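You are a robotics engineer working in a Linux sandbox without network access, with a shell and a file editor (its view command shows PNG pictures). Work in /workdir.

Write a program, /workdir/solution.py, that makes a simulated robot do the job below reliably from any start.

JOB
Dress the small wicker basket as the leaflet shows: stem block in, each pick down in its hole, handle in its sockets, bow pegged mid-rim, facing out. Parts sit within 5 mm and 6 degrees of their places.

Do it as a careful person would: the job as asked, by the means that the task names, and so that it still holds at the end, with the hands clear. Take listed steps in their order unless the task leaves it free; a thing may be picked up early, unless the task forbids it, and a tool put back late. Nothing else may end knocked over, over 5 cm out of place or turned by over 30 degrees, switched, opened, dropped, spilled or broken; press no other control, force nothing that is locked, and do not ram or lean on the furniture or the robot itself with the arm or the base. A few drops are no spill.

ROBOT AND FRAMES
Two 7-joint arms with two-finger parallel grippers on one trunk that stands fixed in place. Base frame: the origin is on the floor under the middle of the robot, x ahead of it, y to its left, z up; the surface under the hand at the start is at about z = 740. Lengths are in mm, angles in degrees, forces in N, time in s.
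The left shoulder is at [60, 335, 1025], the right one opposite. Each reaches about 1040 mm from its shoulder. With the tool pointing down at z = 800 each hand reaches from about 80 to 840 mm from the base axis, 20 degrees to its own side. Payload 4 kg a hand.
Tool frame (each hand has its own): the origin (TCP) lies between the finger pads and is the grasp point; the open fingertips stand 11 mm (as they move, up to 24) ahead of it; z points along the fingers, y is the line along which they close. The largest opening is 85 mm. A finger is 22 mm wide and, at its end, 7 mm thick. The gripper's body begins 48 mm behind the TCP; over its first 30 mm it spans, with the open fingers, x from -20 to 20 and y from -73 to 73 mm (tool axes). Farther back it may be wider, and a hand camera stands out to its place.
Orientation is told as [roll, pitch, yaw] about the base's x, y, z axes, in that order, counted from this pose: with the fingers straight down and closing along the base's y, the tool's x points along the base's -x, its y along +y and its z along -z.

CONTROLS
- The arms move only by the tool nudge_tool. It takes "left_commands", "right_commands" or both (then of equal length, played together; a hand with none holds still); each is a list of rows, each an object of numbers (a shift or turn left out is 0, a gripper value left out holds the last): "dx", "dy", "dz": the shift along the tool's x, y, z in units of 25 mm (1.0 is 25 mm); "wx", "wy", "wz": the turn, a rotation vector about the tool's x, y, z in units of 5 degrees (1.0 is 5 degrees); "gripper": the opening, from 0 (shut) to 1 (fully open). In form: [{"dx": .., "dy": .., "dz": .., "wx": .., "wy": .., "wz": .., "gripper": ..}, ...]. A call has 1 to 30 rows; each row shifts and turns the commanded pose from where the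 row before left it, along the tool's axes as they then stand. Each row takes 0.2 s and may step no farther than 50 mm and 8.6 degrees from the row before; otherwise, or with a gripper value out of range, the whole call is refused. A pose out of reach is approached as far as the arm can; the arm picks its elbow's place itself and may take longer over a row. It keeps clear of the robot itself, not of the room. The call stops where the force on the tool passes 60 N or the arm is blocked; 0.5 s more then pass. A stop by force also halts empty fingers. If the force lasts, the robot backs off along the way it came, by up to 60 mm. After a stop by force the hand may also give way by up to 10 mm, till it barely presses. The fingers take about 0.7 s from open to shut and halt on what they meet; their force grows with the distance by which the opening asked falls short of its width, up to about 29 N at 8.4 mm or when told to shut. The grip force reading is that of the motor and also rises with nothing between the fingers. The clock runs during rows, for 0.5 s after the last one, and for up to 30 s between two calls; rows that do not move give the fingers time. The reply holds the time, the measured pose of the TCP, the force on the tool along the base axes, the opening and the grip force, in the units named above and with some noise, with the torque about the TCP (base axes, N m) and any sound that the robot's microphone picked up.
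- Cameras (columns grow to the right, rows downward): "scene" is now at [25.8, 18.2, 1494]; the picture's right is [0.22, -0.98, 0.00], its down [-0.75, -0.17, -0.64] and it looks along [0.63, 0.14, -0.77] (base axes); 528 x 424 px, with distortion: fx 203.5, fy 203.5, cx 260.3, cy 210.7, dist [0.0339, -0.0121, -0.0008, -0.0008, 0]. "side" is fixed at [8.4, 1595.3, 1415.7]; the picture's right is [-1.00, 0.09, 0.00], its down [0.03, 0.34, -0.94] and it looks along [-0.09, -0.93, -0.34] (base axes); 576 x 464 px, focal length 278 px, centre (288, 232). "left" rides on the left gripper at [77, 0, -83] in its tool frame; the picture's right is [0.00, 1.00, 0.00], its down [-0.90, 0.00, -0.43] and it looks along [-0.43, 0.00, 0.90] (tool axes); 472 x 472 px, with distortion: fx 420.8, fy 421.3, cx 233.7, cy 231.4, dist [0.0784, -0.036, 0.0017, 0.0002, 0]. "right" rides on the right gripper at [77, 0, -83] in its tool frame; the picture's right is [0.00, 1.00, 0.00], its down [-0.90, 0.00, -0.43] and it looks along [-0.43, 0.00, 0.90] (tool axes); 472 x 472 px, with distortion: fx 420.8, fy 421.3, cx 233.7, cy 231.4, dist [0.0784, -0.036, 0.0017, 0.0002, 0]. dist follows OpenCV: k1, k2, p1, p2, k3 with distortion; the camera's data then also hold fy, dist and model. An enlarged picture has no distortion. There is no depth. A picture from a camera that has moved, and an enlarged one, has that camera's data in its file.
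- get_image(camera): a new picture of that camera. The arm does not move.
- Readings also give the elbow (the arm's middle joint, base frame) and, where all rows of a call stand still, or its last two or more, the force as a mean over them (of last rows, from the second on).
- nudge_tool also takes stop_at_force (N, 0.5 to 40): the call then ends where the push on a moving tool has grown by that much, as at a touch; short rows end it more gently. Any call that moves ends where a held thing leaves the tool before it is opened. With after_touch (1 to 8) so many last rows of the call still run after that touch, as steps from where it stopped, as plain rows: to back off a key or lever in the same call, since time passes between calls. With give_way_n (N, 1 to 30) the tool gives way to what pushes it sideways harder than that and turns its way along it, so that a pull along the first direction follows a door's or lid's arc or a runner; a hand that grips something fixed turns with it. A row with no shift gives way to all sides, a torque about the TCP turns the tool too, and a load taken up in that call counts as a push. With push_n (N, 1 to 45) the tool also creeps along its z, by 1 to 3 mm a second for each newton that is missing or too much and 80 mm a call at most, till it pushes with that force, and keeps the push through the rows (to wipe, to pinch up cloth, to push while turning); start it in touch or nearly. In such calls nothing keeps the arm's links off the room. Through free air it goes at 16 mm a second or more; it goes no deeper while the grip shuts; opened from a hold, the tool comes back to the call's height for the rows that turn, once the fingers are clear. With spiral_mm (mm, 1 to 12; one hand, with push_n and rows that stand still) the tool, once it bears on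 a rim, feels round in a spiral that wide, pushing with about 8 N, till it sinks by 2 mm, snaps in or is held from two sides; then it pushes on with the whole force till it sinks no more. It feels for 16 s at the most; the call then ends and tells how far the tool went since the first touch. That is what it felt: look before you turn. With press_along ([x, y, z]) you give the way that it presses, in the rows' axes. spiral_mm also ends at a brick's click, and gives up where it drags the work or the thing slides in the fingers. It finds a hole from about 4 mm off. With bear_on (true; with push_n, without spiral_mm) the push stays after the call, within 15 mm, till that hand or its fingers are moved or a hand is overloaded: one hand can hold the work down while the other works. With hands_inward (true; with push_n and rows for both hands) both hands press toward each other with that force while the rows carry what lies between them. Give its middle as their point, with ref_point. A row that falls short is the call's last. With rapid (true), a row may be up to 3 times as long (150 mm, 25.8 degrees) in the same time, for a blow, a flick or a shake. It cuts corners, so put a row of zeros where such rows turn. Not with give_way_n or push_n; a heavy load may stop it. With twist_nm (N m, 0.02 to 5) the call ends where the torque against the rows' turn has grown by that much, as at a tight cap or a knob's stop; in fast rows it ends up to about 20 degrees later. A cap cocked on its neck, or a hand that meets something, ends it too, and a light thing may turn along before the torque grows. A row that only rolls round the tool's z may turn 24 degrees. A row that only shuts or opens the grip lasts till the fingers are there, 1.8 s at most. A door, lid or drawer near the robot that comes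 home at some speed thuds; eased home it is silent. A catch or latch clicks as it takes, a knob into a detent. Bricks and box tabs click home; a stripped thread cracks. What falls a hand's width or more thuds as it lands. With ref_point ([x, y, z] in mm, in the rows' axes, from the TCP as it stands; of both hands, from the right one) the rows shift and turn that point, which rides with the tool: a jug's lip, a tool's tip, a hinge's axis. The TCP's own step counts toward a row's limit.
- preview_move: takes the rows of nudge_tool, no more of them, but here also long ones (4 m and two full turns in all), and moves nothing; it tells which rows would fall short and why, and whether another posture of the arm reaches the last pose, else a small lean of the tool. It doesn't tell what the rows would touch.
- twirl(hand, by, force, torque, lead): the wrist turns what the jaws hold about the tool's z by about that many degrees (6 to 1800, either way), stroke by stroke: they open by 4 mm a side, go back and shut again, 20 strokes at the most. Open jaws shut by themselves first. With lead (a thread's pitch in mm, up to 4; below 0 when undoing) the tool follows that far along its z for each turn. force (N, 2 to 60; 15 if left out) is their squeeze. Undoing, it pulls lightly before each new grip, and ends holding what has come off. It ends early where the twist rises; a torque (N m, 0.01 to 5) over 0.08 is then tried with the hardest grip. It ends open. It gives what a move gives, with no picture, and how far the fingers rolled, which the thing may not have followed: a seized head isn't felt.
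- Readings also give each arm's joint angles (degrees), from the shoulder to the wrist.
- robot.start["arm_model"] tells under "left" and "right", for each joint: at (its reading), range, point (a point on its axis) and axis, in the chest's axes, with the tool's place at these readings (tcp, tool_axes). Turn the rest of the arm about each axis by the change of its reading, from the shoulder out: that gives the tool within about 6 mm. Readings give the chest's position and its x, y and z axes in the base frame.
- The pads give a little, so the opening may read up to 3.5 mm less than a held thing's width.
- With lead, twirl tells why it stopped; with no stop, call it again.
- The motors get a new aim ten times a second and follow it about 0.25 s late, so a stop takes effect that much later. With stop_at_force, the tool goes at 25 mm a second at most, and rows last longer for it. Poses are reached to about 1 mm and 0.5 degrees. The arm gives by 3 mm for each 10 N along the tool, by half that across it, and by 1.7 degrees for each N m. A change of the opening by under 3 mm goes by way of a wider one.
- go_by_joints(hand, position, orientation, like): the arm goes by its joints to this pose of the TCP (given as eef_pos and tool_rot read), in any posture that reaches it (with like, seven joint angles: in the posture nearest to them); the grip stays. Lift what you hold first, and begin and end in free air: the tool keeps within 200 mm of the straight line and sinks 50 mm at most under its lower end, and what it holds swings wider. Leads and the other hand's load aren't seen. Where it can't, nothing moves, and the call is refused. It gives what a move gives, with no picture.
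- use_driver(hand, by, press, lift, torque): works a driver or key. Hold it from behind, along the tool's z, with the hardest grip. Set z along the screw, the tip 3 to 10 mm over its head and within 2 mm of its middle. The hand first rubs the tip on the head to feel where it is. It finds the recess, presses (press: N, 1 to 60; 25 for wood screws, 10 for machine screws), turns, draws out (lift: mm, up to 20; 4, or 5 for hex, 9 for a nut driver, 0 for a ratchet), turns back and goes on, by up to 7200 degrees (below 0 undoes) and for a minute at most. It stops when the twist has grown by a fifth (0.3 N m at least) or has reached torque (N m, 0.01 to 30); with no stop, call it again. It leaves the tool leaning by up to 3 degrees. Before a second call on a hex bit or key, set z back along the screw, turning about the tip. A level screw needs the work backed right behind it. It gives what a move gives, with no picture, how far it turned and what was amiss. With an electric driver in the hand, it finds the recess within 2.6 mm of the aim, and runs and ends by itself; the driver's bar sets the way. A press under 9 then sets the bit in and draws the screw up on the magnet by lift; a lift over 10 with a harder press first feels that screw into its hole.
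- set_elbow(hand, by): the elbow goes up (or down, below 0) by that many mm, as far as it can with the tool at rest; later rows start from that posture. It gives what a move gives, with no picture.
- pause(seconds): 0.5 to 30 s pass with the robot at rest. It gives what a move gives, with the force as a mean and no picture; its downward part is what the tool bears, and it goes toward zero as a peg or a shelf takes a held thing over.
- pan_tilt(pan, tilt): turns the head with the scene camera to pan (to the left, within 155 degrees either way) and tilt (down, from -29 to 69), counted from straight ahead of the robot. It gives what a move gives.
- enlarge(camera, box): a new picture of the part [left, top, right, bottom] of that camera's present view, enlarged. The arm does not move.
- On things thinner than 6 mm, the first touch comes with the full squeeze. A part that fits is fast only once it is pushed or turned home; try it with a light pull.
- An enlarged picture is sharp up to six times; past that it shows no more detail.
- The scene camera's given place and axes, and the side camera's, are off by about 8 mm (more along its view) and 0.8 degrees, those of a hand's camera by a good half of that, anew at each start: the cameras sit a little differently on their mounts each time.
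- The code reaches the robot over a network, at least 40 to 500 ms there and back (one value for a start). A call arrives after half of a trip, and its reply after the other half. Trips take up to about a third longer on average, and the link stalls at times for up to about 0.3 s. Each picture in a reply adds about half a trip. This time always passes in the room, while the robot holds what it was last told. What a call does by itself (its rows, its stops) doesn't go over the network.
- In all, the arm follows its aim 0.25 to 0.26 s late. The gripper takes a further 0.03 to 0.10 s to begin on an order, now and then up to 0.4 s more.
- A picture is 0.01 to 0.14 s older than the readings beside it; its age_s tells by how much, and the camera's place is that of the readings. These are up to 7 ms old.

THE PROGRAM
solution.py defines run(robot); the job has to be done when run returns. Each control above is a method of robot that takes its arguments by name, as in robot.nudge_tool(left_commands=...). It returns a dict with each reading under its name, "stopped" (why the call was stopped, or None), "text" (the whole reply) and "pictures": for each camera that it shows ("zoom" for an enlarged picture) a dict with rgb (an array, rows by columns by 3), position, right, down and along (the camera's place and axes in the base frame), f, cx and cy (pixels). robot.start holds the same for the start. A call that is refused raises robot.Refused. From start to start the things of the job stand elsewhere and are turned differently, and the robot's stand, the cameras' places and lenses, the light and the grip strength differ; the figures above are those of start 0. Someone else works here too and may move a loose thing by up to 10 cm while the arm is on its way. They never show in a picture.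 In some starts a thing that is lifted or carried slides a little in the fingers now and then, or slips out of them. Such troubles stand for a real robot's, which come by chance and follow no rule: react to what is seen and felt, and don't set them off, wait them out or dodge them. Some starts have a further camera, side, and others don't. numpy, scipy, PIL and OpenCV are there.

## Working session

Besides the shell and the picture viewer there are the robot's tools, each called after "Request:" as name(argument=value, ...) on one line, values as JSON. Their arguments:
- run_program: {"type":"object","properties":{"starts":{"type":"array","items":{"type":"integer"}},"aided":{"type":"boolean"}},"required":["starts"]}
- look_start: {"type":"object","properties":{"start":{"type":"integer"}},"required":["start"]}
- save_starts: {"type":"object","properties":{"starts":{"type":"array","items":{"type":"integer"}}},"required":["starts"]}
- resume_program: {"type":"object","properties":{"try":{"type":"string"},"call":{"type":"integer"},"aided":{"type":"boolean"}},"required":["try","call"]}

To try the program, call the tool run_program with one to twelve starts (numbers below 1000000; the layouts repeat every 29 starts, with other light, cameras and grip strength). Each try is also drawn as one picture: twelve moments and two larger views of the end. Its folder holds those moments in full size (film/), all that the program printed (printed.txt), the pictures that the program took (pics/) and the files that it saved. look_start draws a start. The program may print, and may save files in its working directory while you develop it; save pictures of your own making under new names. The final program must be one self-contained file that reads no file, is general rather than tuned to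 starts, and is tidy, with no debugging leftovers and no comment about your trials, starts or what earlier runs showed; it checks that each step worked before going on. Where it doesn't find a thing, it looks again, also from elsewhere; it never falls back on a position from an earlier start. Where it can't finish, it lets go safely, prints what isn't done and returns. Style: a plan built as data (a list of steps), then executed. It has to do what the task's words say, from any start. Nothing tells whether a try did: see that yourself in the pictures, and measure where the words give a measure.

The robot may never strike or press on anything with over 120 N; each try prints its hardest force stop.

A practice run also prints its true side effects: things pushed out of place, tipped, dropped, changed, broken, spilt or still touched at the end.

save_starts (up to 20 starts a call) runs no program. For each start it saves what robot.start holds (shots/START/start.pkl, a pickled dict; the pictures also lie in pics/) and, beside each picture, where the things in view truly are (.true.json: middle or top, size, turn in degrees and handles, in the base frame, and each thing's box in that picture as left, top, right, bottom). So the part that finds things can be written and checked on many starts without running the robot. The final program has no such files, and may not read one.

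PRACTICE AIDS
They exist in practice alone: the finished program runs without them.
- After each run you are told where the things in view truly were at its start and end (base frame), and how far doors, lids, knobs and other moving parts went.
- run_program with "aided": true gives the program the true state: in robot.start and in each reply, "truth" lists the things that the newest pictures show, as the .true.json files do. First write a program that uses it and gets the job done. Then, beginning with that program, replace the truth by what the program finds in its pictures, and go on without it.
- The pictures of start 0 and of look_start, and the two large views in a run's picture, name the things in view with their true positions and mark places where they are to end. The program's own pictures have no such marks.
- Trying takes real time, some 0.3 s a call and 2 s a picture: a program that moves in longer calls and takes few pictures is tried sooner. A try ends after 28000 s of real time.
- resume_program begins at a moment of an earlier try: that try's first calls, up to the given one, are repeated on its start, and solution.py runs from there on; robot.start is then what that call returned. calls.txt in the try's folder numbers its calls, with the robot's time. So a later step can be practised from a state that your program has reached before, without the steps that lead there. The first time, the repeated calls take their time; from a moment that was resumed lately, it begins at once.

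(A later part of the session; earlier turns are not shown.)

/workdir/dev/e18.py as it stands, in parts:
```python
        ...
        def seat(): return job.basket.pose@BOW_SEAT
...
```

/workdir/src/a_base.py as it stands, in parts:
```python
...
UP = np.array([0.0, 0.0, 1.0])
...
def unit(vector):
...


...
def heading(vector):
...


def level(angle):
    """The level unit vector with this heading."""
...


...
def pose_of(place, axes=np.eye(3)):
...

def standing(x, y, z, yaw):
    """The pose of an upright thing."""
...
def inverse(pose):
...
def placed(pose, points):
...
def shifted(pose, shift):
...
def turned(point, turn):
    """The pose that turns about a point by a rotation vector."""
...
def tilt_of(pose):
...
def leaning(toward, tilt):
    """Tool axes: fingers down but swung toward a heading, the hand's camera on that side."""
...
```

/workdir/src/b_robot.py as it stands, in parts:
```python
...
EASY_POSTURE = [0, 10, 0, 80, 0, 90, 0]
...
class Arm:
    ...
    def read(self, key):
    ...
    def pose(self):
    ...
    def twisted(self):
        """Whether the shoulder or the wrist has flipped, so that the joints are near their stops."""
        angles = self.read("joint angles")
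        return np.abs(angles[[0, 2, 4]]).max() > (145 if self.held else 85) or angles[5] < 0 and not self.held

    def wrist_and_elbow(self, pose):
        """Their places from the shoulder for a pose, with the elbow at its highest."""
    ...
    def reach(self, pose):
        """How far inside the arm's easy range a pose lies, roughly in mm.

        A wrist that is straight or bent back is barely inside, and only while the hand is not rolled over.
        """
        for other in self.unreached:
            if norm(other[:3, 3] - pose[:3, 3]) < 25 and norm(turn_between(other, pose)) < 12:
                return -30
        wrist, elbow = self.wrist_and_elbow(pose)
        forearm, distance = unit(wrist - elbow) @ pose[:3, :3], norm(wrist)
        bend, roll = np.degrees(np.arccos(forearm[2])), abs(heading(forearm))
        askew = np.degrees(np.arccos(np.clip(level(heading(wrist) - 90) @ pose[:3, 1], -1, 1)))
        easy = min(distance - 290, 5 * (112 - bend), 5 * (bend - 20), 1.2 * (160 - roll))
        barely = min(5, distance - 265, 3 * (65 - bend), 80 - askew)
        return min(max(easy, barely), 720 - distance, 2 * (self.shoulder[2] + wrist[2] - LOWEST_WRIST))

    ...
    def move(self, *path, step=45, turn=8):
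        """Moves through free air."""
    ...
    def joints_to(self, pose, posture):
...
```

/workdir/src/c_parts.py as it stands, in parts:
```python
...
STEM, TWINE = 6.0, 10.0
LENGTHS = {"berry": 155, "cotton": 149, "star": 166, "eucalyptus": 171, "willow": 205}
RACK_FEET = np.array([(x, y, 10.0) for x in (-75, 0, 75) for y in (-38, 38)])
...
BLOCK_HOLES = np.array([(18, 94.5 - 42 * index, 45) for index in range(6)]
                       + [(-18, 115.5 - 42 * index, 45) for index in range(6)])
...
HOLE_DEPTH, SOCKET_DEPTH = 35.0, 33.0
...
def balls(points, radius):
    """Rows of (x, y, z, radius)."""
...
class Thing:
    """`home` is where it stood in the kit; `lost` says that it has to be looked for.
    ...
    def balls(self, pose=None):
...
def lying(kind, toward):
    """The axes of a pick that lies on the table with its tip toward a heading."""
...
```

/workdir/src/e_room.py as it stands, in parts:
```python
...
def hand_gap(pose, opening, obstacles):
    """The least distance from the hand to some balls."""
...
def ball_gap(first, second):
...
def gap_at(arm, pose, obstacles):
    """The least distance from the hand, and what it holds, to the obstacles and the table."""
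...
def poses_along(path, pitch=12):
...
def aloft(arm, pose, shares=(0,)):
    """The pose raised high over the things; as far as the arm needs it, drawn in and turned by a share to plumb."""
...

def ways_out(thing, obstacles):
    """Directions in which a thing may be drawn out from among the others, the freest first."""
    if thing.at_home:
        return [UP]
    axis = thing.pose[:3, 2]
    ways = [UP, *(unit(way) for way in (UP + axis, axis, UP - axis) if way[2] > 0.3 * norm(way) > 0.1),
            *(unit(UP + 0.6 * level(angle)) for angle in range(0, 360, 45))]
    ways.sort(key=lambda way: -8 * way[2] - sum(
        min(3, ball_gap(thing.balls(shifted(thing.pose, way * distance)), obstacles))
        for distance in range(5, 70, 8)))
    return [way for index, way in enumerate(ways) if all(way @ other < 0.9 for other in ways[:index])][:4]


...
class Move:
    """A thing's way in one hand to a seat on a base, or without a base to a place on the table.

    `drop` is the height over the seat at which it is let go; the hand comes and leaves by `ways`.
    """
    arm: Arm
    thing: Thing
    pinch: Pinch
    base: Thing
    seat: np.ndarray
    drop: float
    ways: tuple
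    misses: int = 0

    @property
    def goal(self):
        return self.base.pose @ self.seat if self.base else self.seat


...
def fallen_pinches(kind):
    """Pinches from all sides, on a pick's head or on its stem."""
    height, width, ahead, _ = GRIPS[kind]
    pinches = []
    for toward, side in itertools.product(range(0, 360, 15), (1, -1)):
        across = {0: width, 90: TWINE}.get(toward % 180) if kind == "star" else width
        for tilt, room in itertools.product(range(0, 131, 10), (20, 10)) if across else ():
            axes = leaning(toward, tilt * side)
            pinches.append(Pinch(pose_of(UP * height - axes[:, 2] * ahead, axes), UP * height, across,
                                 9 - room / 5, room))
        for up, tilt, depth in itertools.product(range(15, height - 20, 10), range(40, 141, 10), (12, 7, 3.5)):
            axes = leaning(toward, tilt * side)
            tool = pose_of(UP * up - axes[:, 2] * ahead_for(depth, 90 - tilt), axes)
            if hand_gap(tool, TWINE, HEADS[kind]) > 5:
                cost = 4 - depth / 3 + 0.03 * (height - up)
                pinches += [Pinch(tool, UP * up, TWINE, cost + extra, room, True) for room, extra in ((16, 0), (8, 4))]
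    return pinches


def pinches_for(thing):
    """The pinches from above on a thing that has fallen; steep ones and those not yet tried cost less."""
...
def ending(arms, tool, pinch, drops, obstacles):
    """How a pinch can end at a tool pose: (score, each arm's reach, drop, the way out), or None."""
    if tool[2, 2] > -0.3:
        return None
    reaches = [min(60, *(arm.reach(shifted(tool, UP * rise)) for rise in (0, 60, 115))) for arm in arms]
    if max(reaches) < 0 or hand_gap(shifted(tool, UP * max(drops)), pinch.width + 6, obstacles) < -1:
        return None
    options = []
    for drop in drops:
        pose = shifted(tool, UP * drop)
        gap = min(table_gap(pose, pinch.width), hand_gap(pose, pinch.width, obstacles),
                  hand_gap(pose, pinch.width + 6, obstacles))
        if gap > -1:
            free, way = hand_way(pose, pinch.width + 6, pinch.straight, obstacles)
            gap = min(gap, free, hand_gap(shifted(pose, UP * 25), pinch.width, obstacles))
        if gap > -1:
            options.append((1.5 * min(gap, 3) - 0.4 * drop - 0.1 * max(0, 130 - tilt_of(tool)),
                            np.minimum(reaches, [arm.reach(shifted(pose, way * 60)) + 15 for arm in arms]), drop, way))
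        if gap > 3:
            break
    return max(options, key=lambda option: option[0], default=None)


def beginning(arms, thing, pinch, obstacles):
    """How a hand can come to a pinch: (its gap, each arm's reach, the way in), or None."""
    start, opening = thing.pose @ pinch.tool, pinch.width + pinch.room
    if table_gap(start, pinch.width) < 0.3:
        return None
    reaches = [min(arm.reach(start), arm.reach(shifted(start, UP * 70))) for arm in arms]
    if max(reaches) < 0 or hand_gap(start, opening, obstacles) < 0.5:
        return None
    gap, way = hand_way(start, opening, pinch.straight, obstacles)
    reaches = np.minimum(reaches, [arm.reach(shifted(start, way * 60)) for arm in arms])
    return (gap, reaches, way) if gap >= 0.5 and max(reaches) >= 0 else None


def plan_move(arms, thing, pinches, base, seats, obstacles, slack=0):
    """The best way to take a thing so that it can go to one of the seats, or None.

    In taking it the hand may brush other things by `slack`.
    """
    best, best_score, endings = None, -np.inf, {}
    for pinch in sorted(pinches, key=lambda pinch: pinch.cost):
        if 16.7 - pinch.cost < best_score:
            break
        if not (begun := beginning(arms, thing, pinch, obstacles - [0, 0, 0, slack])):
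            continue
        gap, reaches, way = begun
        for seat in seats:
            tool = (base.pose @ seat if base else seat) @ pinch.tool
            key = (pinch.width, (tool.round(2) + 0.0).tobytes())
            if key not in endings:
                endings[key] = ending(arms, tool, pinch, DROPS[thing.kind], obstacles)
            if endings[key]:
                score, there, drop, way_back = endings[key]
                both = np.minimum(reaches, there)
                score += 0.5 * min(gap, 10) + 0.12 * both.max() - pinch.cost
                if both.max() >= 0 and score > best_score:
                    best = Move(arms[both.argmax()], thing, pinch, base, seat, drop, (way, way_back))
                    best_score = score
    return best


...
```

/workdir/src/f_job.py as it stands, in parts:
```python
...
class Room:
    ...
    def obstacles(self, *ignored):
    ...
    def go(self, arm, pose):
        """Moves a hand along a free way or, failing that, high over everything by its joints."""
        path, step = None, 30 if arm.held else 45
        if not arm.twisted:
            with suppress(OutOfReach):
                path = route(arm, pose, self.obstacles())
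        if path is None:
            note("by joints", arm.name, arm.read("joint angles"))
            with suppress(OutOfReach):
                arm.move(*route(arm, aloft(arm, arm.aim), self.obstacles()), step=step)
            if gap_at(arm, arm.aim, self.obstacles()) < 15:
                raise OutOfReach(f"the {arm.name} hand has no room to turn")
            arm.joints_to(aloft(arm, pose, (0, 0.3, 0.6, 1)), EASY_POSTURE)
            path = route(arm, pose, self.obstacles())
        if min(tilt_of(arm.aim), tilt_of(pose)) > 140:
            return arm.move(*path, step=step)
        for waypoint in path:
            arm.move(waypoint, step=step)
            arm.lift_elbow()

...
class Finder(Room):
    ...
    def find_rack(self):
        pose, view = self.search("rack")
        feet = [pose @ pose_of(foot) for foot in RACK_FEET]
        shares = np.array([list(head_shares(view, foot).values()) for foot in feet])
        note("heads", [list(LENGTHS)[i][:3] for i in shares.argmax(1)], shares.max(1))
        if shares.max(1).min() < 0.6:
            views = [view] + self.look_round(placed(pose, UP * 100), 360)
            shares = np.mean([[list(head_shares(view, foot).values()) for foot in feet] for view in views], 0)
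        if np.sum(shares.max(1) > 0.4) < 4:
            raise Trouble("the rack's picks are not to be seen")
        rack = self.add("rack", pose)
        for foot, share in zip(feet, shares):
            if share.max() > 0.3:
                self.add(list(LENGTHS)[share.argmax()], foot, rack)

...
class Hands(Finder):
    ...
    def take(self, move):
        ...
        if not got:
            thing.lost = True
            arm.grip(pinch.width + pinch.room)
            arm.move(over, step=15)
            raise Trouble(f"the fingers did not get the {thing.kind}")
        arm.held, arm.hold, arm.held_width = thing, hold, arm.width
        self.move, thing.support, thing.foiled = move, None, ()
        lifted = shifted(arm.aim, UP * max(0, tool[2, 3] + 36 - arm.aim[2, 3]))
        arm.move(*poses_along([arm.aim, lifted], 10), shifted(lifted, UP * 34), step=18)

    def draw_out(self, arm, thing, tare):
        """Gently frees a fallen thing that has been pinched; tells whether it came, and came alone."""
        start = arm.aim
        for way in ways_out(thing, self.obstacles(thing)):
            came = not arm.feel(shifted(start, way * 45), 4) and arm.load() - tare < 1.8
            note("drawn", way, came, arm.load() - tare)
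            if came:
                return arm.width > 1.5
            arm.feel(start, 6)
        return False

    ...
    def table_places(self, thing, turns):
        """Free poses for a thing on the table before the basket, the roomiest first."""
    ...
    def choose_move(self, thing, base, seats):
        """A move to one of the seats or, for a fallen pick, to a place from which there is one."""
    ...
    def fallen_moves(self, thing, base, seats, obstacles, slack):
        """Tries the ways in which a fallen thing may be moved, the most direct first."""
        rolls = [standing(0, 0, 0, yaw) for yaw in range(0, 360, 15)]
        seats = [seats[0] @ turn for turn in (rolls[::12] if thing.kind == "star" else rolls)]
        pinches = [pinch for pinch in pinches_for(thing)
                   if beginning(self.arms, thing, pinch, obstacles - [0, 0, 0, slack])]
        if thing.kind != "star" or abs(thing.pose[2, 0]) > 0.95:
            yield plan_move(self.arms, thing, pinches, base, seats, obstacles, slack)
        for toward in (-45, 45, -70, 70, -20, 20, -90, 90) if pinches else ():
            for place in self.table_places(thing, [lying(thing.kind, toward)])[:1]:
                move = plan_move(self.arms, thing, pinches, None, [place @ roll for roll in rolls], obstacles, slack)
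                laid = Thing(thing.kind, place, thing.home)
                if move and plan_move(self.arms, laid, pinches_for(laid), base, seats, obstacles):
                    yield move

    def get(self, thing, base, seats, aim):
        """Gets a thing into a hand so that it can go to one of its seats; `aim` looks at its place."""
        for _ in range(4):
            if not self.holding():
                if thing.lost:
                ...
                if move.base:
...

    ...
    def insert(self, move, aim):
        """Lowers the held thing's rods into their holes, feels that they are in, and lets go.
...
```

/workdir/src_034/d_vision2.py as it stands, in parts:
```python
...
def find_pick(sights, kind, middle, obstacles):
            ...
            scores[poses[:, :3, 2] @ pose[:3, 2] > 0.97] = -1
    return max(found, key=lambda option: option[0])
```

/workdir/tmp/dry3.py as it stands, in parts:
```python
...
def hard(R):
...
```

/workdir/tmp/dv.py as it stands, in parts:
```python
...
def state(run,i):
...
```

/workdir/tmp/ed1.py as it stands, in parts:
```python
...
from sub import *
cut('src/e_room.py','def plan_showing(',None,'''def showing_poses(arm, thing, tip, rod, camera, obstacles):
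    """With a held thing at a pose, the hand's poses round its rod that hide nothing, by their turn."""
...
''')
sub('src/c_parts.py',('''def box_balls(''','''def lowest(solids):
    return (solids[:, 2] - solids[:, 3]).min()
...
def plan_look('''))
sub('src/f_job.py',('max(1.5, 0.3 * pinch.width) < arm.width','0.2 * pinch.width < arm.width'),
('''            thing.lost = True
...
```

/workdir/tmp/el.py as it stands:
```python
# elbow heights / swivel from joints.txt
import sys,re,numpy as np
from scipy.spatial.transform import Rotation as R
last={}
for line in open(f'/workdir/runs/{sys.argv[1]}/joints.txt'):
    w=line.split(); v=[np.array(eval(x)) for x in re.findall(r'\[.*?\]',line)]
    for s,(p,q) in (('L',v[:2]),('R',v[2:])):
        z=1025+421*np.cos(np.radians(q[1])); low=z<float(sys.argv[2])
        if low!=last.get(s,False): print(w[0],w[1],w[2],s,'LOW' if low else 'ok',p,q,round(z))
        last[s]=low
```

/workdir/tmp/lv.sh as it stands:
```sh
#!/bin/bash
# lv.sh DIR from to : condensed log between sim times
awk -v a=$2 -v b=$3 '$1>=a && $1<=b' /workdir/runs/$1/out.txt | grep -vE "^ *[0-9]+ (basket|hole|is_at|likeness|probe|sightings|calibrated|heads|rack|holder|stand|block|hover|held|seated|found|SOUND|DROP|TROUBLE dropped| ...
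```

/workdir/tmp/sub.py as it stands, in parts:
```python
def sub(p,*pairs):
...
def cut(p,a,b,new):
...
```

Request:
run_program(starts=[58,36], aided=true)

```text
start 58: the program ran to its end; ended at 2707 s after 1782 calls; force stops 0; side effects: star pick on the floor; star pick on the floor; picture: runs/037_start58/film.png
truly, at the start (base frame, mm): small wicker basket middle [623.0, 144.0, 795.0], turned -87.0 degrees; drilled stem block middle [488.0, 193.0, 762.0], turned -90.0 degrees; red berry pick middle [495.0, -141.0, 827.0], turned -90.0 degrees; cotton boll pick middle [420.0, 383.0, 825.0], turned -90.0 degrees; yellow star pick middle [421.0, -64.0, 833.0], turned -90.0 degrees; yellow star pick middle [496.0, 460.0, 833.0], turned -90.0 degrees; cotton boll pick middle [420.0, -141.0, 825.0], turned -90.0 degrees; red berry pick middle [421.0, 459.0, 827.0], turned -90.0 degrees; eucalyptus pick middle [494.0, 383.0, 835.0], turned -90.0 degrees; willow leaf pick middle [569.0, -64.0, 853.0], turned -90.0 degrees; willow leaf pick middle [569.0, 460.0, 853.0], turned -90.0 degrees; willow leaf pick middle [569.0, -140.0, 853.0], turned -90.0 degrees; willow leaf pick middle [569.0, 385.0, 853.0], turned -90.0 degrees; eucalyptus pick middle [494.0, -65.0, 835.0], turned -90.0 degrees; twisted basket handle middle [555.0, 558.0, 849.0], turned 0.0 degrees; pegged gingham bow middle [539.0, -238.0, 826.0], turned -90.0 degrees
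truly, at the end (base frame, mm): small wicker basket middle [617.0, 144.0, 795.0], turned -87.0 degrees; drilled stem block middle [617.0, 144.0, 768.0], turned -87.0 degrees; red berry pick middle [605.0, 49.0, 834.0], turned 21.0 degrees; cotton boll pick middle [594.0, 216.0, 831.0], turned 131.0 degrees; yellow star pick middle [282.0, -320.0, 5.0], turned -159.0 degrees; cotton boll pick middle [635.0, -10.0, 905.0], turned -31.0 degrees; red berry pick middle [594.0, 257.0, 834.0], turned -31.0 degrees; eucalyptus pick middle [631.0, 240.0, 842.0], turned 74.0 degrees; willow leaf pick middle [634.0, 158.0, 860.0], turned -76.0 degrees; willow leaf pick middle [638.0, 74.0, 860.0], turned -11.0 degrees; willow leaf pick middle [639.0, 113.0, 860.0], turned 127.0 degrees; willow leaf pick middle [631.0, 195.0, 860.0], turned 142.0 degrees; eucalyptus pick middle [639.0, 27.0, 842.0], turned -52.0 degrees; twisted basket handle middle [555.0, 560.0, 849.0], turned 0.0 degrees; pegged gingham bow middle [539.0, -238.0, 826.0], turned -90.0 degrees; scalloped skirt board middle [414.0, -415.0, 748.0], turned 90.0 degrees
willow pick in hole 3: dropped on purpose
willow pick in hole 3: the willow lies too crooked in the fingers
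willow pick in hole 4: dropped on purpose
willow pick in hole 4: the held willow cannot be measured
willow pick in hole 2: dropped on purpose
willow pick in hole 5: dropped on purpose
willow pick in hole 5: the held willow cannot be measured
eucalyptus pick in hole 1: dropped on purpose
eucalyptus pick in hole 6: dropped on purpose
eucalyptus pick in hole 6: the fingers did not get the eucalyptus
cotton pick in hole 8: dropped on purpose
cotton pick in hole 8: the cotton missed its hole
cotton pick in hole 11: the fingers did not get the cotton
cotton pick in hole 11: the cotton is not to be seen
cotton pick in hole 11: given up
berry pick in hole 7: dropped on purpose
berry pick in hole 12: dropped on purpose
berry pick in hole 12: the right hand fell short
berry pick in hole 12: the right hand fell short
star pick in hole 10: dropped on purpose
star pick in hole 10: the star is not to be seen
star pick in hole 10: given up
star pick in hole 9: dropped on purpose
Not done: cotton pick in hole 11; star pick in hole 10; star pick in hole 9; looking the picks over

start 36: the program ran to its end; ended at 2867 s after 1772 calls; force stops 0; side effects: gum pick on the floor; picture: runs/037_start36/film.png
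truly, at the start (base frame, mm): small wicker basket middle [601.0, 143.0, 795.0], turned -84.0 degrees; drilled stem block middle [429.0, 112.0, 762.0], turned -103.0 degrees; red berry pick middle [495.0, -141.0, 827.0], turned -90.0 degrees; cotton boll pick middle [420.0, 383.0, 825.0], turned -90.0 degrees; yellow star pick middle [421.0, -64.0, 833.0], turned -90.0 degrees; yellow star pick middle [496.0, 460.0, 833.0], turned -90.0 degrees; cotton boll pick middle [420.0, -141.0, 825.0], turned -90.0 degrees; red berry pick middle [421.0, 459.0, 827.0], turned -90.0 degrees; eucalyptus pick middle [494.0, 383.0, 835.0], turned -90.0 degrees; willow leaf pick middle [569.0, -64.0, 853.0], turned -90.0 degrees; willow leaf pick middle [569.0, 460.0, 853.0], turned -90.0 degrees; willow leaf pick middle [569.0, -140.0, 853.0], turned -90.0 degrees; willow leaf pick middle [569.0, 385.0, 853.0], turned -90.0 degrees; eucalyptus pick middle [494.0, -65.0, 835.0], turned -90.0 degrees; twisted basket handle middle [555.0, 558.0, 849.0], turned 0.0 degrees; pegged gingham bow middle [539.0, -238.0, 826.0], turned -90.0 degrees
truly, at the end (base frame, mm): small wicker basket middle [601.0, 141.0, 795.0], turned -84.0 degrees; drilled stem block middle [600.0, 140.0, 768.0], turned -84.0 degrees; red berry pick middle [594.0, 43.0, 834.0], turned -38.0 degrees; cotton boll pick middle [577.0, 211.0, 831.0], turned -39.0 degrees; yellow star pick middle [452.0, 114.0, 745.0], turned 45.0 degrees; yellow star pick middle [496.0, 460.0, 833.0], turned -90.0 degrees; cotton boll pick middle [587.0, 84.0, 831.0], turned -93.0 degrees; red berry pick middle [572.0, 252.0, 834.0], turned -71.0 degrees; eucalyptus pick middle [-658.0, 966.0, 11.0], turned -29.0 degrees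; willow leaf pick middle [616.0, 155.0, 860.0], turned -79.0 degrees; willow leaf pick middle [626.0, 68.0, 860.0], turned 109.0 degrees; willow leaf pick middle [623.0, 108.0, 860.0], turned 107.0 degrees; willow leaf pick middle [615.0, 193.0, 860.0], turned -46.0 degrees; eucalyptus pick middle [632.0, 29.0, 842.0], turned 146.0 degrees; twisted basket handle middle [555.0, 558.0, 849.0], turned 0.0 degrees; pegged gingham bow middle [539.0, -238.0, 826.0], turned -90.0 degrees
willow pick in hole 3: dropped on purpose
willow pick in hole 4: dropped on purpose
willow pick in hole 4: the willow missed its hole
willow pick in hole 2: dropped on purpose
willow pick in hole 5: dropped on purpose
willow pick in hole 5: go_by_joints was refused: it found no way there; nothing moved
willow pick in hole 5: the willow cannot be shown to the head camera
eucalyptus pick in hole 1: dropped on purpose
eucalyptus pick in hole 1: the eucalyptus is not to be seen
eucalyptus pick in hole 1: given up
eucalyptus pick in hole 6: dropped on purpose
cotton pick in hole 8: dropped on purpose
cotton pick in hole 8: the fingers did not get the cotton
cotton pick in hole 11: dropped on purpose
berry pick in hole 7: dropped on purpose
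berry pick in hole 12: dropped on purpose
berry pick in hole 12: the berry left the fingers
star pick in hole 10: dropped on purpose
star pick in hole 10: the star does not come to lie so that it can be set in
star pick in hole 10: no way to take the star and set it down
Not done: eucalyptus pick in hole 1; star pick in hole 10; star pick in hole 9; looking the picks over
```

```bash
cd /workdir && tmp/lv.sh 037_start36 200 3600 | grep -vE "dropped on|given up|letting go|drawn.*True|gripped False|lean [0-9]+$|loosened" | sed -E 's/from \[[^]]*\] //; s/ pics [0-9]+//; s/ pic [0-9]+//; s/by joints (left|right).*/bj/' | cut -c1-110 | awk '{ if ($2=="==") printf "\n"; printf "%s | ", $0}'; grep DROP runs/037_start36/out.txt | tr -s ' ' | tr '\n' ';'
```

```text
 237 bj |  274 FALLEN willow [([531, 69, 754], 84, 17)] est ([532.2, 69.3, 752.7]), 84) |  296 take willow right az 135 tilt 60 at 85 drop 0 base block lean 47.04 |  348 hold [[-0. -0. 1.2]] 0.16 |  366 in [ 0.4 -0.4 2. ] | 
 373 == 9 willow pick in hole 4 |  455 FALLEN willow [([508, 65, 755], 84, 32)] est ([508.4, 64.1, 753.7]), 83) |  477 take willow right az 150 tilt 50 at 85 drop 0 base block lean 41.46 |  512 hold [[-2.5 0.9 1.5]] 0.12 |  524 in [ 0.3 0.2 33.5] |  526 TROUBLE the willow missed its hole |  541 hold [[-0.4 0.5 0.6]] 0.13 |  561 in [0.6 0.4 3. ] | 
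 567 == 10 willow pick in hole 2 |  645 FALLEN willow [([505, 175, 753], 84, 3)] est ([505.1, 174.2, 749.9]), 85) |  664 take willow right az 150 tilt 70 at 85 drop 9 base block lean 30.82 |  700 hold [[ 5.9 -0.6 13.7]] 12.21 |  712 hold [[ -5.6 0.7 -10.4]] 0.23 |  729 in [0.8 0.3 9. ] |  737 bj |  749 touch -4.58 | 
 750 == 11 willow pick in hole 5 |  835 FALLEN willow [([431, 254, 754], 84, -11)] est ([431.9, 262.8, 754.3]), 82) |  852 take willow right az 0 tilt 60 at 85 drop 0 base block lean 22.41 |  854 bj |  898 hold [[0.3 0.6 8.7]] 0.07 |  898 bj |  902 TROUBLE go_by_joints was refused: it found no way there; nothing moved |  910 TROUBLE the willow cannot be shown to the head camera |  910 bj |  987 FALLEN willow [([405, 58, 753], 84, 144)] est ([403.3, 58.5, 752.7]), 84) |  996 take willow left az 15 tilt 60 at 85 drop 0 base block lean 28.20 | 1032 hold [[-0.3 -0.9 1.7]] 0.12 | 1051 in [-0.1 -0.1 1.7] | 
1057 == 12 eucalyptus pick in hole 1 | 1057 bj | 1139 FALLEN eucalyptus [([-658, 966, 11], 84, -29)] est False | 1139 TROUBLE the eucalyptus is not to be seen | 1139 GAVEUP eucalyptus | 
1139 == 14 eucalyptus pick in hole 6 | 1139 bj | 1227 FALLEN eucalyptus [([585, -19, 751], 84, -130)] est ([583.2, -19.7, 754. ]), 82) | 1227 take eucalyptus right az -15 tilt 110 at 45 drop 0 base None lean 31.73 | 1240 bj | 1266 drawn [-0.5 0. 0.9] False -0.20 | 1344 FALLEN eucalyptus [([446, 68, 751], 84, -139)] est ([444. , 67.4, 750.5]), 84) | 1363 take eucalyptus right az 180 tilt 50 at 149 drop 0 base block lean 34.21 | 1396 hold [[0.9 9.1 5.4]] 3.99 | 1407 hold [[ 0.9 7.8 -6.2]] 0.14 | 1421 in [ 0.3 -0. 2.9] | 
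1427 == 15 cotton pick in hole 8 | 1501 FALLEN cotton [([723, 345, 749], 85, -57)] est ([720.7, 342.9, 750.4]), 83) | 1501 bj | 1520 take cotton left az -15 tilt 70 at 95 drop 9 base block lean 20.99 | 1530 gripped True 25.50 [-0.6 -0.2 1.1] | 1532 TROUBLE the fingers did not get the cotton | 1579 FALLEN cotton [([723, 345, 749], 85, -57)] est ([719.8, 342.3, 750.8]), 83) | 1579 bj | 1596 take cotton left az 30 tilt 70 at 95 drop 9 base block lean 32.16 | 1642 hold [[ 5.5 -2.3 -3.9]] 0.12 | 1653 in [-0.3 -0.4 6.1] | 1660 bj | 1678 touch -0.81 | 
1679 == 16 cotton pick in hole 11 | 1754 FALLEN cotton [([565, 71, 832], 9, -83)] est ([563.4, 64.5, 826. ]), 10) | 1754 bj | 1777 take cotton right az 90 tilt 20 at 132 drop 0 base block lean 24.24 | 1809 hold [[-5.5 9.4 8.7]] 0.30 | 1824 in [0. 0.5 2.6] | 
1832 == 17 berry pick in hole 7 | 1888 FALLEN berry [([572, 253, 834], 2, -70)] est ([570. , 252.5, 833.5]), 0) | 1907 touch 0.78 | 
1908 == 18 berry pick in hole 12 | 1908 bj | 1964 bj | 2005 FALLEN berry [([385, -32, 748], 82, -46)] est ([385.1, -31.7, 750. ]), 83) | 2005 bj | 2027 take berry left az -45 tilt 70 at 95 drop 3 base block lean 45.03 | 2087 hold [[0.3 0.9 1.4]] 0.19 | 2104 SLIP stopped in row 9 (left hand): the held thing left the tool; the commanded pose is now the measured o | 2104 TROUBLE the berry left the fingers | 2104 bj | 2141 bj | 2177 FALLEN berry [([484, 16, 750], 84, 162)] est ([484. , 16.2, 751.5]), 83) | 2177 bj | 2201 take berry right az 30 tilt 60 at 85 drop 6 base block lean 38.03 | 2239 hold [[ 0.2 -1.6 -0.6]] 0.12 | 2256 in [-0.4 -0.9 8.8] | 2268 bj | 2289 touch -1.04 | 
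2290 == 19 star pick in hole 10 | 2366 FALLEN star [([406, 195, 745], 91, -143)] est ([404.7, 194.6, 745. ]), 89) | 2366 take star right az -60 tilt 100 at 115 drop 0 base None lean 13.85 | 2372 bj | 2472 FALLEN star [([450, 112, 745], 91, 45)] est ([449.4, 111.2, 745. ]), 89) | 2472 take star right az 90 tilt 90 at 115 drop 0 base None lean 1.32 | 2476 bj | 2568 FALLEN star [([451, 113, 745], 91, 45)] est ([450.3, 112.2, 745. ]), 89) | 2568 take star left az 75 tilt 100 at 115 drop 0 base None lean 13.11 | 2574 bj | 2655 FALLEN star [([451, 112, 745], 91, 45)] est ([449.8, 111. , 744.7]), 89) | 2655 take star right az 90 tilt 90 at 115 drop 0 base None lean 6.24 | 2660 bj | 2696 TROUBLE the star does not come to lie so that it can be set in | 2757 FALLEN star [([451, 113, 745], 91, 44)] est ([450.3, 112.1, 745.3]), 90) | 2757 take star right az 30 tilt 80 at 105 drop 0 base None lean 9.73 | 2762 bj | 2854 FALLEN star [([452, 114, 745], 91, 45)] est ([451.1, 112.9, 744.5]), 90) | 2854 TROUBLE no way to take the star and set it down | 2854 GAVEUP star | 
2854 == 21 clearing the hands | 2854 bj | 2866 END [('berr', 2), ('boll', 2), ('star', 91), ('berr', 2), ('euca', 84), ('leaf', 2), ('leaf', 2), ('leaf' |  179 DROP 37 12 32 41 14.00; 398 DROP 37 16 29 38 14.00; 590 DROP 25 13 25 34 14.00; 772 DROP 66 28 61 70 14.00;1082 DROP 31 15 23 32 14.00;1159 DROP 26 14 21 30 14.00;1448 DROP 35 20 27 36 14.00;1697 DROP 28 24 31 40 14.00;1854 DROP 37 24 29 38 14.00;1936 DROP 21 19 25 34 14.00;2309 DROP 34 24 32 41 14.00;
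```

```bash
cd /workdir && tmp/lv.sh 037_start58 200 3600 | grep -vE "dropped on|given up|letting go|drawn.*True|gripped False|lean [0-9]+$|loosened" | sed -E 's/from \[[^]]*\] //; s/ pics [0-9]+//; s/ pic [0-9]+//; s/by joints (left|right).*/bj/' | cut -c1-110 | awk '{ if ($2=="==") printf "\n"; printf "%s | ", $0}'; grep DROP runs/037_start58/out.txt | tr -s ' ' | tr '\n' ';'; python tmp/el.py 037_start58 1130;  python tmp/el.py 037_start36 1130
```

```text
 201 bj |  230 FALLEN willow [([546, -64, 789], 78, 165)] est ([547.8, -59.1, 787.7]), 78) |  230 bj |  250 take willow right az -45 tilt 60 at 55 drop 24 base block lean 47.05 |  267 drawn [-0.2 -0.6 0.8] False 1.40 |  295 hold [[ 8.5 -1.1 7. ]] 0.08 |  304 TROUBLE the willow lies too crooked in the fingers |  362 FALLEN willow [([484, 89, 753], 84, -38)] est ([484.6, 88.7, 753.9]), 83) |  375 take willow left az 0 tilt 60 at 75 drop 3 base block lean 23.27 |  410 hold [[1.5 0.8 0.9]] 0.11 |  427 in [-0.1 -0.5 5.2] |  435 bj |  446 touch 0.90 | 
 447 == 9 willow pick in hole 4 |  530 FALLEN willow [([609, 42, 836], 110, 173)] est ([607.4, 39.9, 834.3]), 113) |  530 take willow left az 0 tilt 90 at 95 drop 0 base None lean 22.96 |  627 FALLEN willow [([467, 78, 753], 84, -131)] est ([467.3, 76.9, 752.3]), 85) |  644 take willow right az 180 tilt 50 at 180 drop 0 base block lean 34.56 |  673 hold [[-10.2 -18.2 26.9]] 3.77 |  682 hold [[-0.7 -0.9 7.9]] 4.17 |  692 hold [[ 3.2 3.9 -2.3]] 4.85 |  700 TROUBLE the held willow cannot be measured |  752 FALLEN willow [([437, 127, 753], 84, -161)] est ([436.6, 126.4, 751.8]), 85) |  752 bj |  766 take willow left az 15 tilt 60 at 85 drop 0 base block lean 25.70 |  800 hold [[0.5 0.5 1. ]] 0.03 |  817 in [0.5 0.1 1.2] | 
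 823 == 10 willow pick in hole 2 |  823 bj |  876 bj |  899 FALLEN willow [([497, 319, 753], 84, -76)] est ([502.8, 319.2, 752. ]), 85) |  912 take willow right az 165 tilt 50 at 85 drop 0 base block lean 35.85 |  947 hold [[2.5 1.7 9.5]] 3.39 |  960 hold [[-2.4 -1.9 -3.1]] 0.20 |  978 in [ 0.8 -0.5 2.1] | 
 984 == 11 willow pick in hole 5 | 1057 FALLEN willow [([618, 411, 777], 105, 101)] est ([616.8, 410.3, 775. ]), 106) | 1057 take willow left az 180 tilt 110 at 180 drop 0 base None lean 4.12 | 1152 FALLEN willow [([467, 80, 753], 84, -132)] est ([467.2, 79. , 752.1]), 84) | 1175 take willow right az 180 tilt 50 at 180 drop 0 base block lean 34.09 | 1206 hold [[ -7.2 -13.7 21.2]] 3.16 | 1216 hold [[ 3.7 6.4 -8.5]] 7.15 | 1226 hold [[-1. -1.8 5.8]] 3.27 | 1234 TROUBLE the held willow cannot be measured | 1291 FALLEN willow [([412, 116, 755], 84, 32)] est ([412.5, 115.7, 752.4]), 84) | 1303 take willow left az 15 tilt 60 at 85 drop 0 base block lean 27.46 | 1338 hold [[ 0.2 -0.5 0.7]] 0.11 | 1356 in [0.9 0.1 1.1] | 
1362 == 12 eucalyptus pick in hole 1 | 1362 bj | 1448 FALLEN eucalyptus [([469, 192, 751], 84, -77)] est ([470.6, 192.6, 751.6]), 83) | 1448 bj | 1467 take eucalyptus left az 165 tilt 60 at 149 drop 0 base block lean 26.63 | 1504 hold [[ 5.7 -6.2 2.2]] 0.04 | 1526 in [-0.2 0.1 2.3] | 
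1532 == 13 eucalyptus pick in hole 6 | 1576 bj | 1599 FALLEN eucalyptus [([478, -70, 789], 80, -41)] est ([479.2, -71.4, 789.4]), 80) | 1599 bj | 1616 take eucalyptus right az -15 tilt 30 at 149 drop 0 base block lean 51.05 | 1618 bj | 1663 drawn [0. 0.5 0.9] False 1.10 | 1667 drawn [-0. -0.5 0.9] False -2.80 | 1671 drawn [0. 0. 1.] False -0.60 | 1674 TROUBLE the fingers did not get the eucalyptus | 1702 bj | 1723 FALLEN eucalyptus [([479, -69, 789], 80, -41)] est ([479.6, -71. , 788.2]), 81) | 1723 bj | 1747 take eucalyptus left az 195 tilt 30 at 149 drop 9 base block lean 52.08 | 1768 drawn [0. 0.5 0.9] False 2.10 | 1772 drawn [-0. -0.5 0.9] False -0.40 | 1799 hold [[-1.2 21.9 -1.1]] 0.06 | 1810 in [ 1.1 -0. 24.9] | 1822 touch -inf | 
1845 == 14 cotton pick in hole 8 | 1908 FALLEN cotton [([626, 4, 886], 39, 0)] est ([482.7, 300.6, 750.3]), 84) | 1925 take cotton right az 135 tilt 60 at 95 drop 0 base block lean 46.49 | 1926 bj | 1970 hold [[ 0.6 -2.3 -4.1]] 0.05 | 1984 in [ 0.3 0.7 32.4] | 1986 TROUBLE the cotton missed its hole | 2003 hold [[ 0.8 0.3 -0.8]] 0.16 | 2021 in [ 0.4 -0.7 1. ] | 
2027 == 15 cotton pick in hole 11 | 2051 TROUBLE the fingers did not get the cotton | 2108 bj | 2139 FALLEN cotton [([626, 4, 886], 40, -1)] est False | 2139 TROUBLE the cotton is not to be seen | 2139 GAVEUP cotton | 
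2139 == 17 berry pick in hole 7 | 2202 FALLEN berry [([503, 303, 768], 104, -27)] est ([504.3, 302.3, 768. ]), 103) | 2202 bj | 2230 take berry left az 210 tilt 60 at 85 drop 15 base block lean 51.52 | 2265 hold [[1. 1.3 0.9]] 0.19 | 2283 in [-0. 0.2 15.1] | 2298 touch -0.10 | 
2300 == 18 berry pick in hole 12 | 2371 FALLEN berry [([571, -10, 750], 84, 55)] est ([569.7, -10.4, 749.3]), 85) | 2371 bj | 2382 take berry right az 0 tilt 60 at 138 drop 0 base block lean 25.41 | 2422 hold [[ 4.5 5.9 -0.1]] 0.22 | 2428 TROUBLE the right hand fell short | 2455 bj | 2516 FALLEN berry [([458, 155, 750], 84, -178)] est ([458.2, 154.9, 749.2]), 85) | 2535 take berry right az -30 tilt 50 at 85 drop 0 base block lean 42.61 | 2572 hold [[ 0.3 -10.9 1.9]] 0.07 | 2590 in [ 0.6 -0.3 3.1] | 
2596 == 19 star pick in hole 10 | 2596 bj | 2651 bj | 2673 FALLEN star [([282, -320, 5], 91, -159)] est False | 2673 TROUBLE the star is not to be seen | 2673 GAVEUP star | 
2673 == 21 star pick in hole 9 | 2673 bj | 2705 GAVEUP star | 
2705 == 23 clearing the hands | 2707 END [('star', 91), ('star', 91), ('boll', 79), ('berr', 2), ('leaf', 2), ('leaf', 2), ('leaf', 2), ('leaf |  173 DROP 10 13 32 41 14.00; 467 DROP 11 17 31 40 14.00; 846 DROP 10 13 25 34 14.00;1008 DROP 15 29 61 70 14.00;1387 DROP 10 15 23 32 14.00;1552 DROP 9 14 21 30 14.00;1859 DROP 19 21 27 36 14.00;2155 DROP 18 24 29 38 14.00;2316 DROP 14 19 25 34 14.00;2618 DROP 9 23 29 38 14.00;2701 DROP 13 28 44 53 14.00;175 257 nudge_tool R LOW [604 -56 836] [  5  78 -21  28 -19 101  43] 1113
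181 266 nudge_tool R ok [568 -41 814] [  4  73 -22  44 -19  91  46] 1148
1145 1758 nudge_tool L LOW [ 406 -167  844] [ 72  76 -14  34  55 106  34] 1127
1148 1763 nudge_tool L ok [ 438 -131  808] [ 67  74 -14  45  55  97  29] 1141
1619 2447 nudge_tool R LOW [486  63 870] [  18   77  -94   67  -98 -104  175] 1120
1625 2456 nudge_tool R ok [ 425   39 1068] [  20   58  -98   59 -112 -118  176] 1248
551 830 nudge_tool L LOW [ 325  214 1072] [-81 -80 -27 122 -48  89   3] 1098
558 844 nudge_tool L ok [ 339  497 1152] [-88  -6 -45  92 -10  85  44] 1444
1406 2267 nudge_tool R LOW [521  37 890] [108  87  93 119  67 -34  32] 1047
1408 2271 nudge_tool R ok [ 521   38 1130] [106  71 122 104 102 -55  18] 1162
```

```bash
cd /workdir && awk '$2>=2410 && $2<=2456' runs/037_start58/joints.txt | awk -F']' '{split($1,a," "); print a[2],a[3],$3 "]" $4 "]"}' | uniq -f2 | tr '\n' ';'; echo; cat > tmp/p2.py <<'EOF'
exec(open('/workdir/tmp/dv.py').read())
j=state('037_start36',20); number=9; p=j.picks[number]; obs=j.obstacles(p)
print(p.pose, len(p.foiled)); seat=pose_of(BLOCK_HOLES[number]-UP*HOLE_DEPTH)
rolls=[standing(0,0,0,y) for y in (0,180)]
for toward in (-90,-70,-45,-20,0,20,45,70,90):
    for place in j.table_places(p,[lying(p.kind,toward)])[:1]:
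        q=Thing(p.kind,place,p.home)
        m=plan_move(j.arms,q,pinches_for(q),j.block,[seat@r for r in rolls],obs)
        if m: print(toward,m.arm.name,m.pinch.point[2],m.pinch.width,180-tilt_of(m.pinch.tool),heading(m.pinch.tool[:3,1])+90,m.drop,180-tilt_of(q.pose@m.pinch.tool),m.arm.reach(m.goal@m.pinch.tool))
        else: print(toward,None)
EOF
python tmp/p2.py
```

```text
2410 nudge_tool  [532, -11, 871] [32, 45, -15, 74, 23, 64, 68];2414 nudge_tool  [434, 126, 871] [50, 46, 0, 69, 0, 65, -12];2418 nudge_tool  [519, 81, 872] [86, 61, 69, 124, 40, -58, 48];2421 set_elbow  [520, 81, 871] [50, 40, 12, 123, 8, -37, 107];2422 nudge_tool  [520, 81, 865] [51, 41, 12, 123, 8, -38, 108];2422 nudge_tool  [520, 81, 864] [51, 41, 12, 123, 8, -38, 108];2424 nudge_tool  [538, 61, 1005] [91, 34, 55, 118, -18, -14, 134];2426 set_elbow  [538, 61, 1006] [77, 28, 32, 117, -49, -22, 172];2428 nudge_tool  [552, 52, 1006] [96, 44, 56, 116, -58, -22, 176];2428 nudge_tool  [552, 52, 1006] [96, 44, 56, 116, -57, -22, 176];2432 nudge_tool  [537, 90, 1005] [84, 31, 42, 115, -31, -16, 147];2433 set_elbow  [536, 90, 1005] [77, 29, 33, 115, -42, -19, 161];2434 nudge_tool  [519, 126, 1007] [43, 25, -4, 114, -15, -17, 132];2436 nudge_tool  [520, 126, 865] [40, 44, -8, 118, -9, -41, 128];2438 nudge_tool  [520, 126, 871] [41, 43, -8, 118, -10, -40, 128];2443 nudge_tool  [433, 149, 871] [36, 54, -37, 62, -149, -72, 150];2445 set_elbow  [434, 149, 870] [48, 50, -9, 63, -173, -68, 163];2447 nudge_tool  [486, 63, 870] [18, 77, -94, 67, -98, -104, 175];2449 nudge_tool  [467, 82, 883] [21, 76, -94, 66, -99, -105, 173];2452 nudge_tool  [468, 82, 824] [20, 81, -91, 70, -96, -100, 171];2455 nudge_tool  [469, 82, 884] [21, 76, -94, 66, -98, -105, 174];2456 nudge_tool  [425, 39, 1068] [20, 58, -98, 59, -112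, -118, 176];
[[ -0.08   0.71  -0.7  509.27]
 [ -0.08   0.7    0.71  53.71]
 [  0.99   0.11   0.   744.27]
 [  0.     0.     0.     1.  ]] 0
-90 left 105.0 10.0 59.999999999999986 0.0 0 30.0 44.28692715208092
-70 left 105.0 10.0 59.999999999999986 15.0 0 33.22594220328759 109.07848235715892
-45 right 105.0 10.0 50.0 180.0 0 39.99999999999997 45.799012118988145
-20 right 105.0 10.0 59.999999999999986 15.0 0 33.22594220328759 105.00322851368108
0 right 105.0 10.0 59.999999999999986 0.0 0 30.0 133.84986007928353
20 right 105.0 10.0 59.999999999999986 15.0 0 33.22594220328759 105.00322851368108
45 left 105.0 10.0 59.999999999999986 0.0 0 30.0 44.28692715208092
70 right 105.0 10.0 50.0 165.0 0 42.273515391131184 53.3765238334345
90 right 105.0 10.0 59.999999999999986 0.0 0 30.0 133.84986007928353
```

```bash
cd /workdir && cat > tmp/p1.py <<'EOF'
import sys; sys.path.insert(0,'/workdir/tmp')
from sub import *
sub('src/b_robot.py',('''        askew = np.degrees(np.arccos(np.clip(level(heading(wrist) - 90) @ pose[:3, 1], -1, 1)))
        easy = min(distance - 290, 5 * (112 - bend), 5 * (bend - 20), 1.2 * (160 - roll))
''','''        hinge = level(heading(wrist) - 90) @ pose[:3, :3]
        askew = np.degrees(np.arccos(np.clip(hinge[1], -1, 1)))
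        swivel = abs(heading([forearm[0] * hinge[1] - forearm[1] * hinge[0], hinge[2]]))
        easy = min(distance - 290, 5 * (112 - bend), 5 * (bend - 20), 1.2 * (160 - roll), 1.5 * (120 - swivel))
'''),
('''        return np.abs(angles[[0, 2, 4]]).max() > (145 if self.held else 85) or angles[5] < 0 and not self.held''',
'''        if self.held:
            return np.abs(angles[::2]).max() > 160
        return np.abs(angles[[0, 2, 4]]).max() > 85 or angles[5] < 0'''))
sub('src/d_vision2.py',('''    return max(found, key=lambda option: option[0])
''','''    score, pose = max(found, key=lambda option: option[0])
    if score > 0 and (kind != "star" or abs(pose[2, 0]) > 0.85):
        pose = pose @ standing(0, 0, 0, heading(pose[2, :2]))
    return score, pose
'''))
sub('src/e_room.py',('''    reaches = np.minimum(reaches, [arm.reach(shifted(start, way * 60)) for arm in arms])
''','''    if not thing.at_home:
        gap = min(gap, *(hand_gap(shifted(start, UP * rise), pinch.width, obstacles) for rise in (20, 45, 75)))
    reaches = np.minimum(reaches, [arm.reach(shifted(start, way * 60)) for arm in arms])
'''),
('''    ways: tuple
    misses''','''    ways: tuple
    score: float
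    misses'''),
('''                if both.max() >= 0 and score > best_score:
                    best = Move(arms[both.argmax()], thing, pinch, base, seat, drop, (way, way_back))
                    best_score = score
''','''                if both.max() >= 0 and (best is None or score > best.score):
                    best = Move(arms[both.argmax()], thing, pinch, base, seat, drop, (way, way_back), score)
'''),
('''    best, best_score, endings = None, -np.inf, {}
''','''    best, endings = None, {}
'''),
('''        if 16.7 - pinch.cost < best_score:''','''        if best and 16.7 - pinch.cost < best.score:'''),
('''                                 9 - room / 5, room))''','''                                 9 - room / 5 + tilt / 12 * (kind in LEAFY), room))'''),
('''def ways_out(thing, obstacles):''','''def ways_out(thing, hand, obstacles):'''),
('''    if thing.at_home:
        return [UP]
''',''),
('''        min(3, ball_gap(thing.balls(shifted(thing.pose, way * distance)), obstacles))
''','''        min(3, ball_gap(thing.balls(shifted(thing.pose, way * distance)), obstacles),
            hand_gap(shifted(hand, way * distance), TWINE, obstacles))
'''))
sub('src/c_parts.py',('''
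RACK_FEET''','''LEAFY = ("eucalyptus", "willow")

RACK_FEET'''))
sub('src/f_job.py',('''            arm.joints_to(aloft(arm, pose, (0, 0.3, 0.6, 1)), EASY_POSTURE)
''','''            try:
                arm.joints_to(aloft(arm, pose, (0, 0.3, 0.6, 1)), EASY_POSTURE)
            except Trouble:
                arm.joints_to(aloft(arm, arm.rest), EASY_POSTURE)
'''),
('ways_out(thing, self.obstacles(thing))','ways_out(thing, start, self.obstacles(thing))'),
('''        arm.move(*poses_along([arm.aim, lifted], 10), shifted(lifted, UP * 34), step=18)
''','''        arm.move(*poses_along([arm.aim, lifted], 10), self.carrying(arm, shifted(lifted, UP * 34)), step=18)

    def carrying(self, arm, pose):
        """The pose, changed where there is room so that an upright pick's head leans toward the free table."""
        tip = (pose @ arm.hold)[:3, 3]
        toward = heading(placed(self.basket.pose, [-90, 0, 0]) - tip)
        for lean in (12, 7) if arm.held.kind in LENGTHS and arm.held.at_home else ():
            swung = turned(tip, level(toward + 90) * lean) @ pose
            if arm.reach(swung) > 12 and gap_at(arm, swung, self.obstacles()) > 6:
                return swung
        return pose
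'''))
cut('src/f_job.py','        for toward in (-45, 45, -70, 70, -20, 20, -90, 90) if pinches','    def get(self','''        options = []
        for toward in (-90, -70, -45, -20, 0, 20, 45, 70, 90) if pinches else ():
            for place in self.table_places(thing, [lying(thing.kind, toward)])[:1]:
                laid = Thing(thing.kind, place, thing.home)
                if then := plan_move(self.arms, laid, pinches_for(laid), base, seats, obstacles):
                    options.append((then.score, place))
        for _, place in sorted(options, key=lambda option: -option[0]):
            yield plan_move(self.arms, thing, pinches, None, [place @ roll for roll in rolls], obstacles, slack)

''')
EOF
python tmp/p1.py; cat > tmp/p2.py <<'EOF'
exec(open('/workdir/tmp/dv.py').read())
j=state('037_start36',20); a=j.arms[1]
import re
from scipy.spatial.transform import Rotation as R
for pose in (pose_of([520,0,900],leaning(0,10)),pose_of([520,0,900],leaning(90,40)),pose_of([480,-200,950],leaning(20,75))):
    wrist,elbow=a.wrist_and_elbow(pose); forearm=unit(wrist-elbow)@pose[:3,:3]; hinge = level(heading(wrist) - 90) @ pose[:3, :3]
    print(forearm,hinge,abs(heading([forearm[0] * hinge[1] - forearm[1] * hinge[0], hinge[2]])),a.reach(pose))
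EOF
python tmp/p2.py
```

```text
[ 0.57 -0.55  0.6 ] [0.63 0.77 0.11] 7.972194612948806 139.29149780850022
[-0.3   0.68  0.67] [-0.73  0.28 -0.62] 56.016215187363336 55.55436496419477
[-0.99 -0.04 -0.12] [-0.03  0.99 -0.11] 173.41304005258004 -122.50394093351207
```

```bash
cd /workdir && (timeout 570 python tmp/dry.py > /tmp/a.txt & timeout 570 python tmp/dry3.py 2 22 > /tmp/b.txt; wait); grep -c . /tmp/a.txt; grep -E "SLOW|!!|Error|loose [1-9]" /tmp/a.txt | sed -E 's/( [lr]-?[0-9]+\/[0-9]+\/[0-9]+)+//' | cut -c1-200;  grep -hE "FAIL|^ok|later|Error" /tmp/b.txt | cut -c1-150; awk '{s+=$4} END {print s/NR}' <(grep -E "^[0-9]" /tmp/a.txt)
```

```text
29
19 4s cpu 565s [556. 152.] loose 0 ['!!hook']
22 5s cpu 586s [634. 136.] loose 0 ['!!hook']
#8 16 star 8 rack [  7. 253.] tip -168 FAIL the star does not come to lie so that it can be set in 107s cpu l:tilt80/at105/drop12/None r:tilt70/at105/
   later FAIL the star does not come to lie so that it can be set in 104s cpu l:tilt80/at105/drop12/None r:tilt70/at105/drop0/None by joints left [-37
#13 26 willow 1 table [ 85. 103.] tip 139 FAIL no way to take the willow and set it down 2s cpu loose 0
   later FAIL no way to take the willow and set it down 1s cpu loose 0
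#15 13 berry 6 rack [-148.  367.] tip -76 FAIL the left hand has no room to turn 62s cpu l:tilt100/at95/drop0/None by joints left [-25. loose 6
562.345
```

```bash
cd /workdir && cat > tmp/p2.py <<'EOF'
exec(open("/workdir/tmp/dry3.py").read().rsplit("if __name__",1)[0])
R=np.random.default_rng(2)
for i in range(16): j,number,p,label=hard(R)
m=j.choose_move(p,j.block,[pose_of(BLOCK_HOLES[number]-UP*HOLE_DEPTH)]); j.take(m); a=m.arm; obs=j.obstacles()
print(p.pose[:3,3],a.aim,a.reach(a.aim),gap_at(a,a.aim,obs))
for r in range(0,330,30):
    q=shifted(a.aim,UP*r); print(r,round(a.reach(q)),round(gap_at(a,q,obs)),end='; ')
g=shifted(m.goal@inverse(a.hold),UP*50); print('\ngoal',g,a.reach(g)); print(aloft(a,a.aim)[:3,3],a.reach(aloft(a,a.aim)))
EOF
python tmp/p2.py
```

```text
[534.46 388.01 783.  ] [[  0.31  -0.88   0.36 504.68]
 [ -0.91  -0.17   0.37 472.72]
 [ -0.26  -0.44  -0.86 888.39]
 [  0.     0.     0.     1.  ]] 10.408884605959248 -0.6585053370170755
0 10 -1; 30 26 -14; 60 47 3; 90 70 20; 120 94 20; 150 118 20; 180 114 20; 210 110 20; 240 107 20; 270 104 20; 300 101 20; 
goal [[  0.68   0.71  -0.2  485.38]
 [  0.68  -0.71  -0.2  194.38]
 [ -0.28   0.    -0.96 822.37]
 [  0.     0.     0.     1.  ]] 139.41776411928427
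[ 504.68  472.72 1190.  ] 101.32485301156808
```

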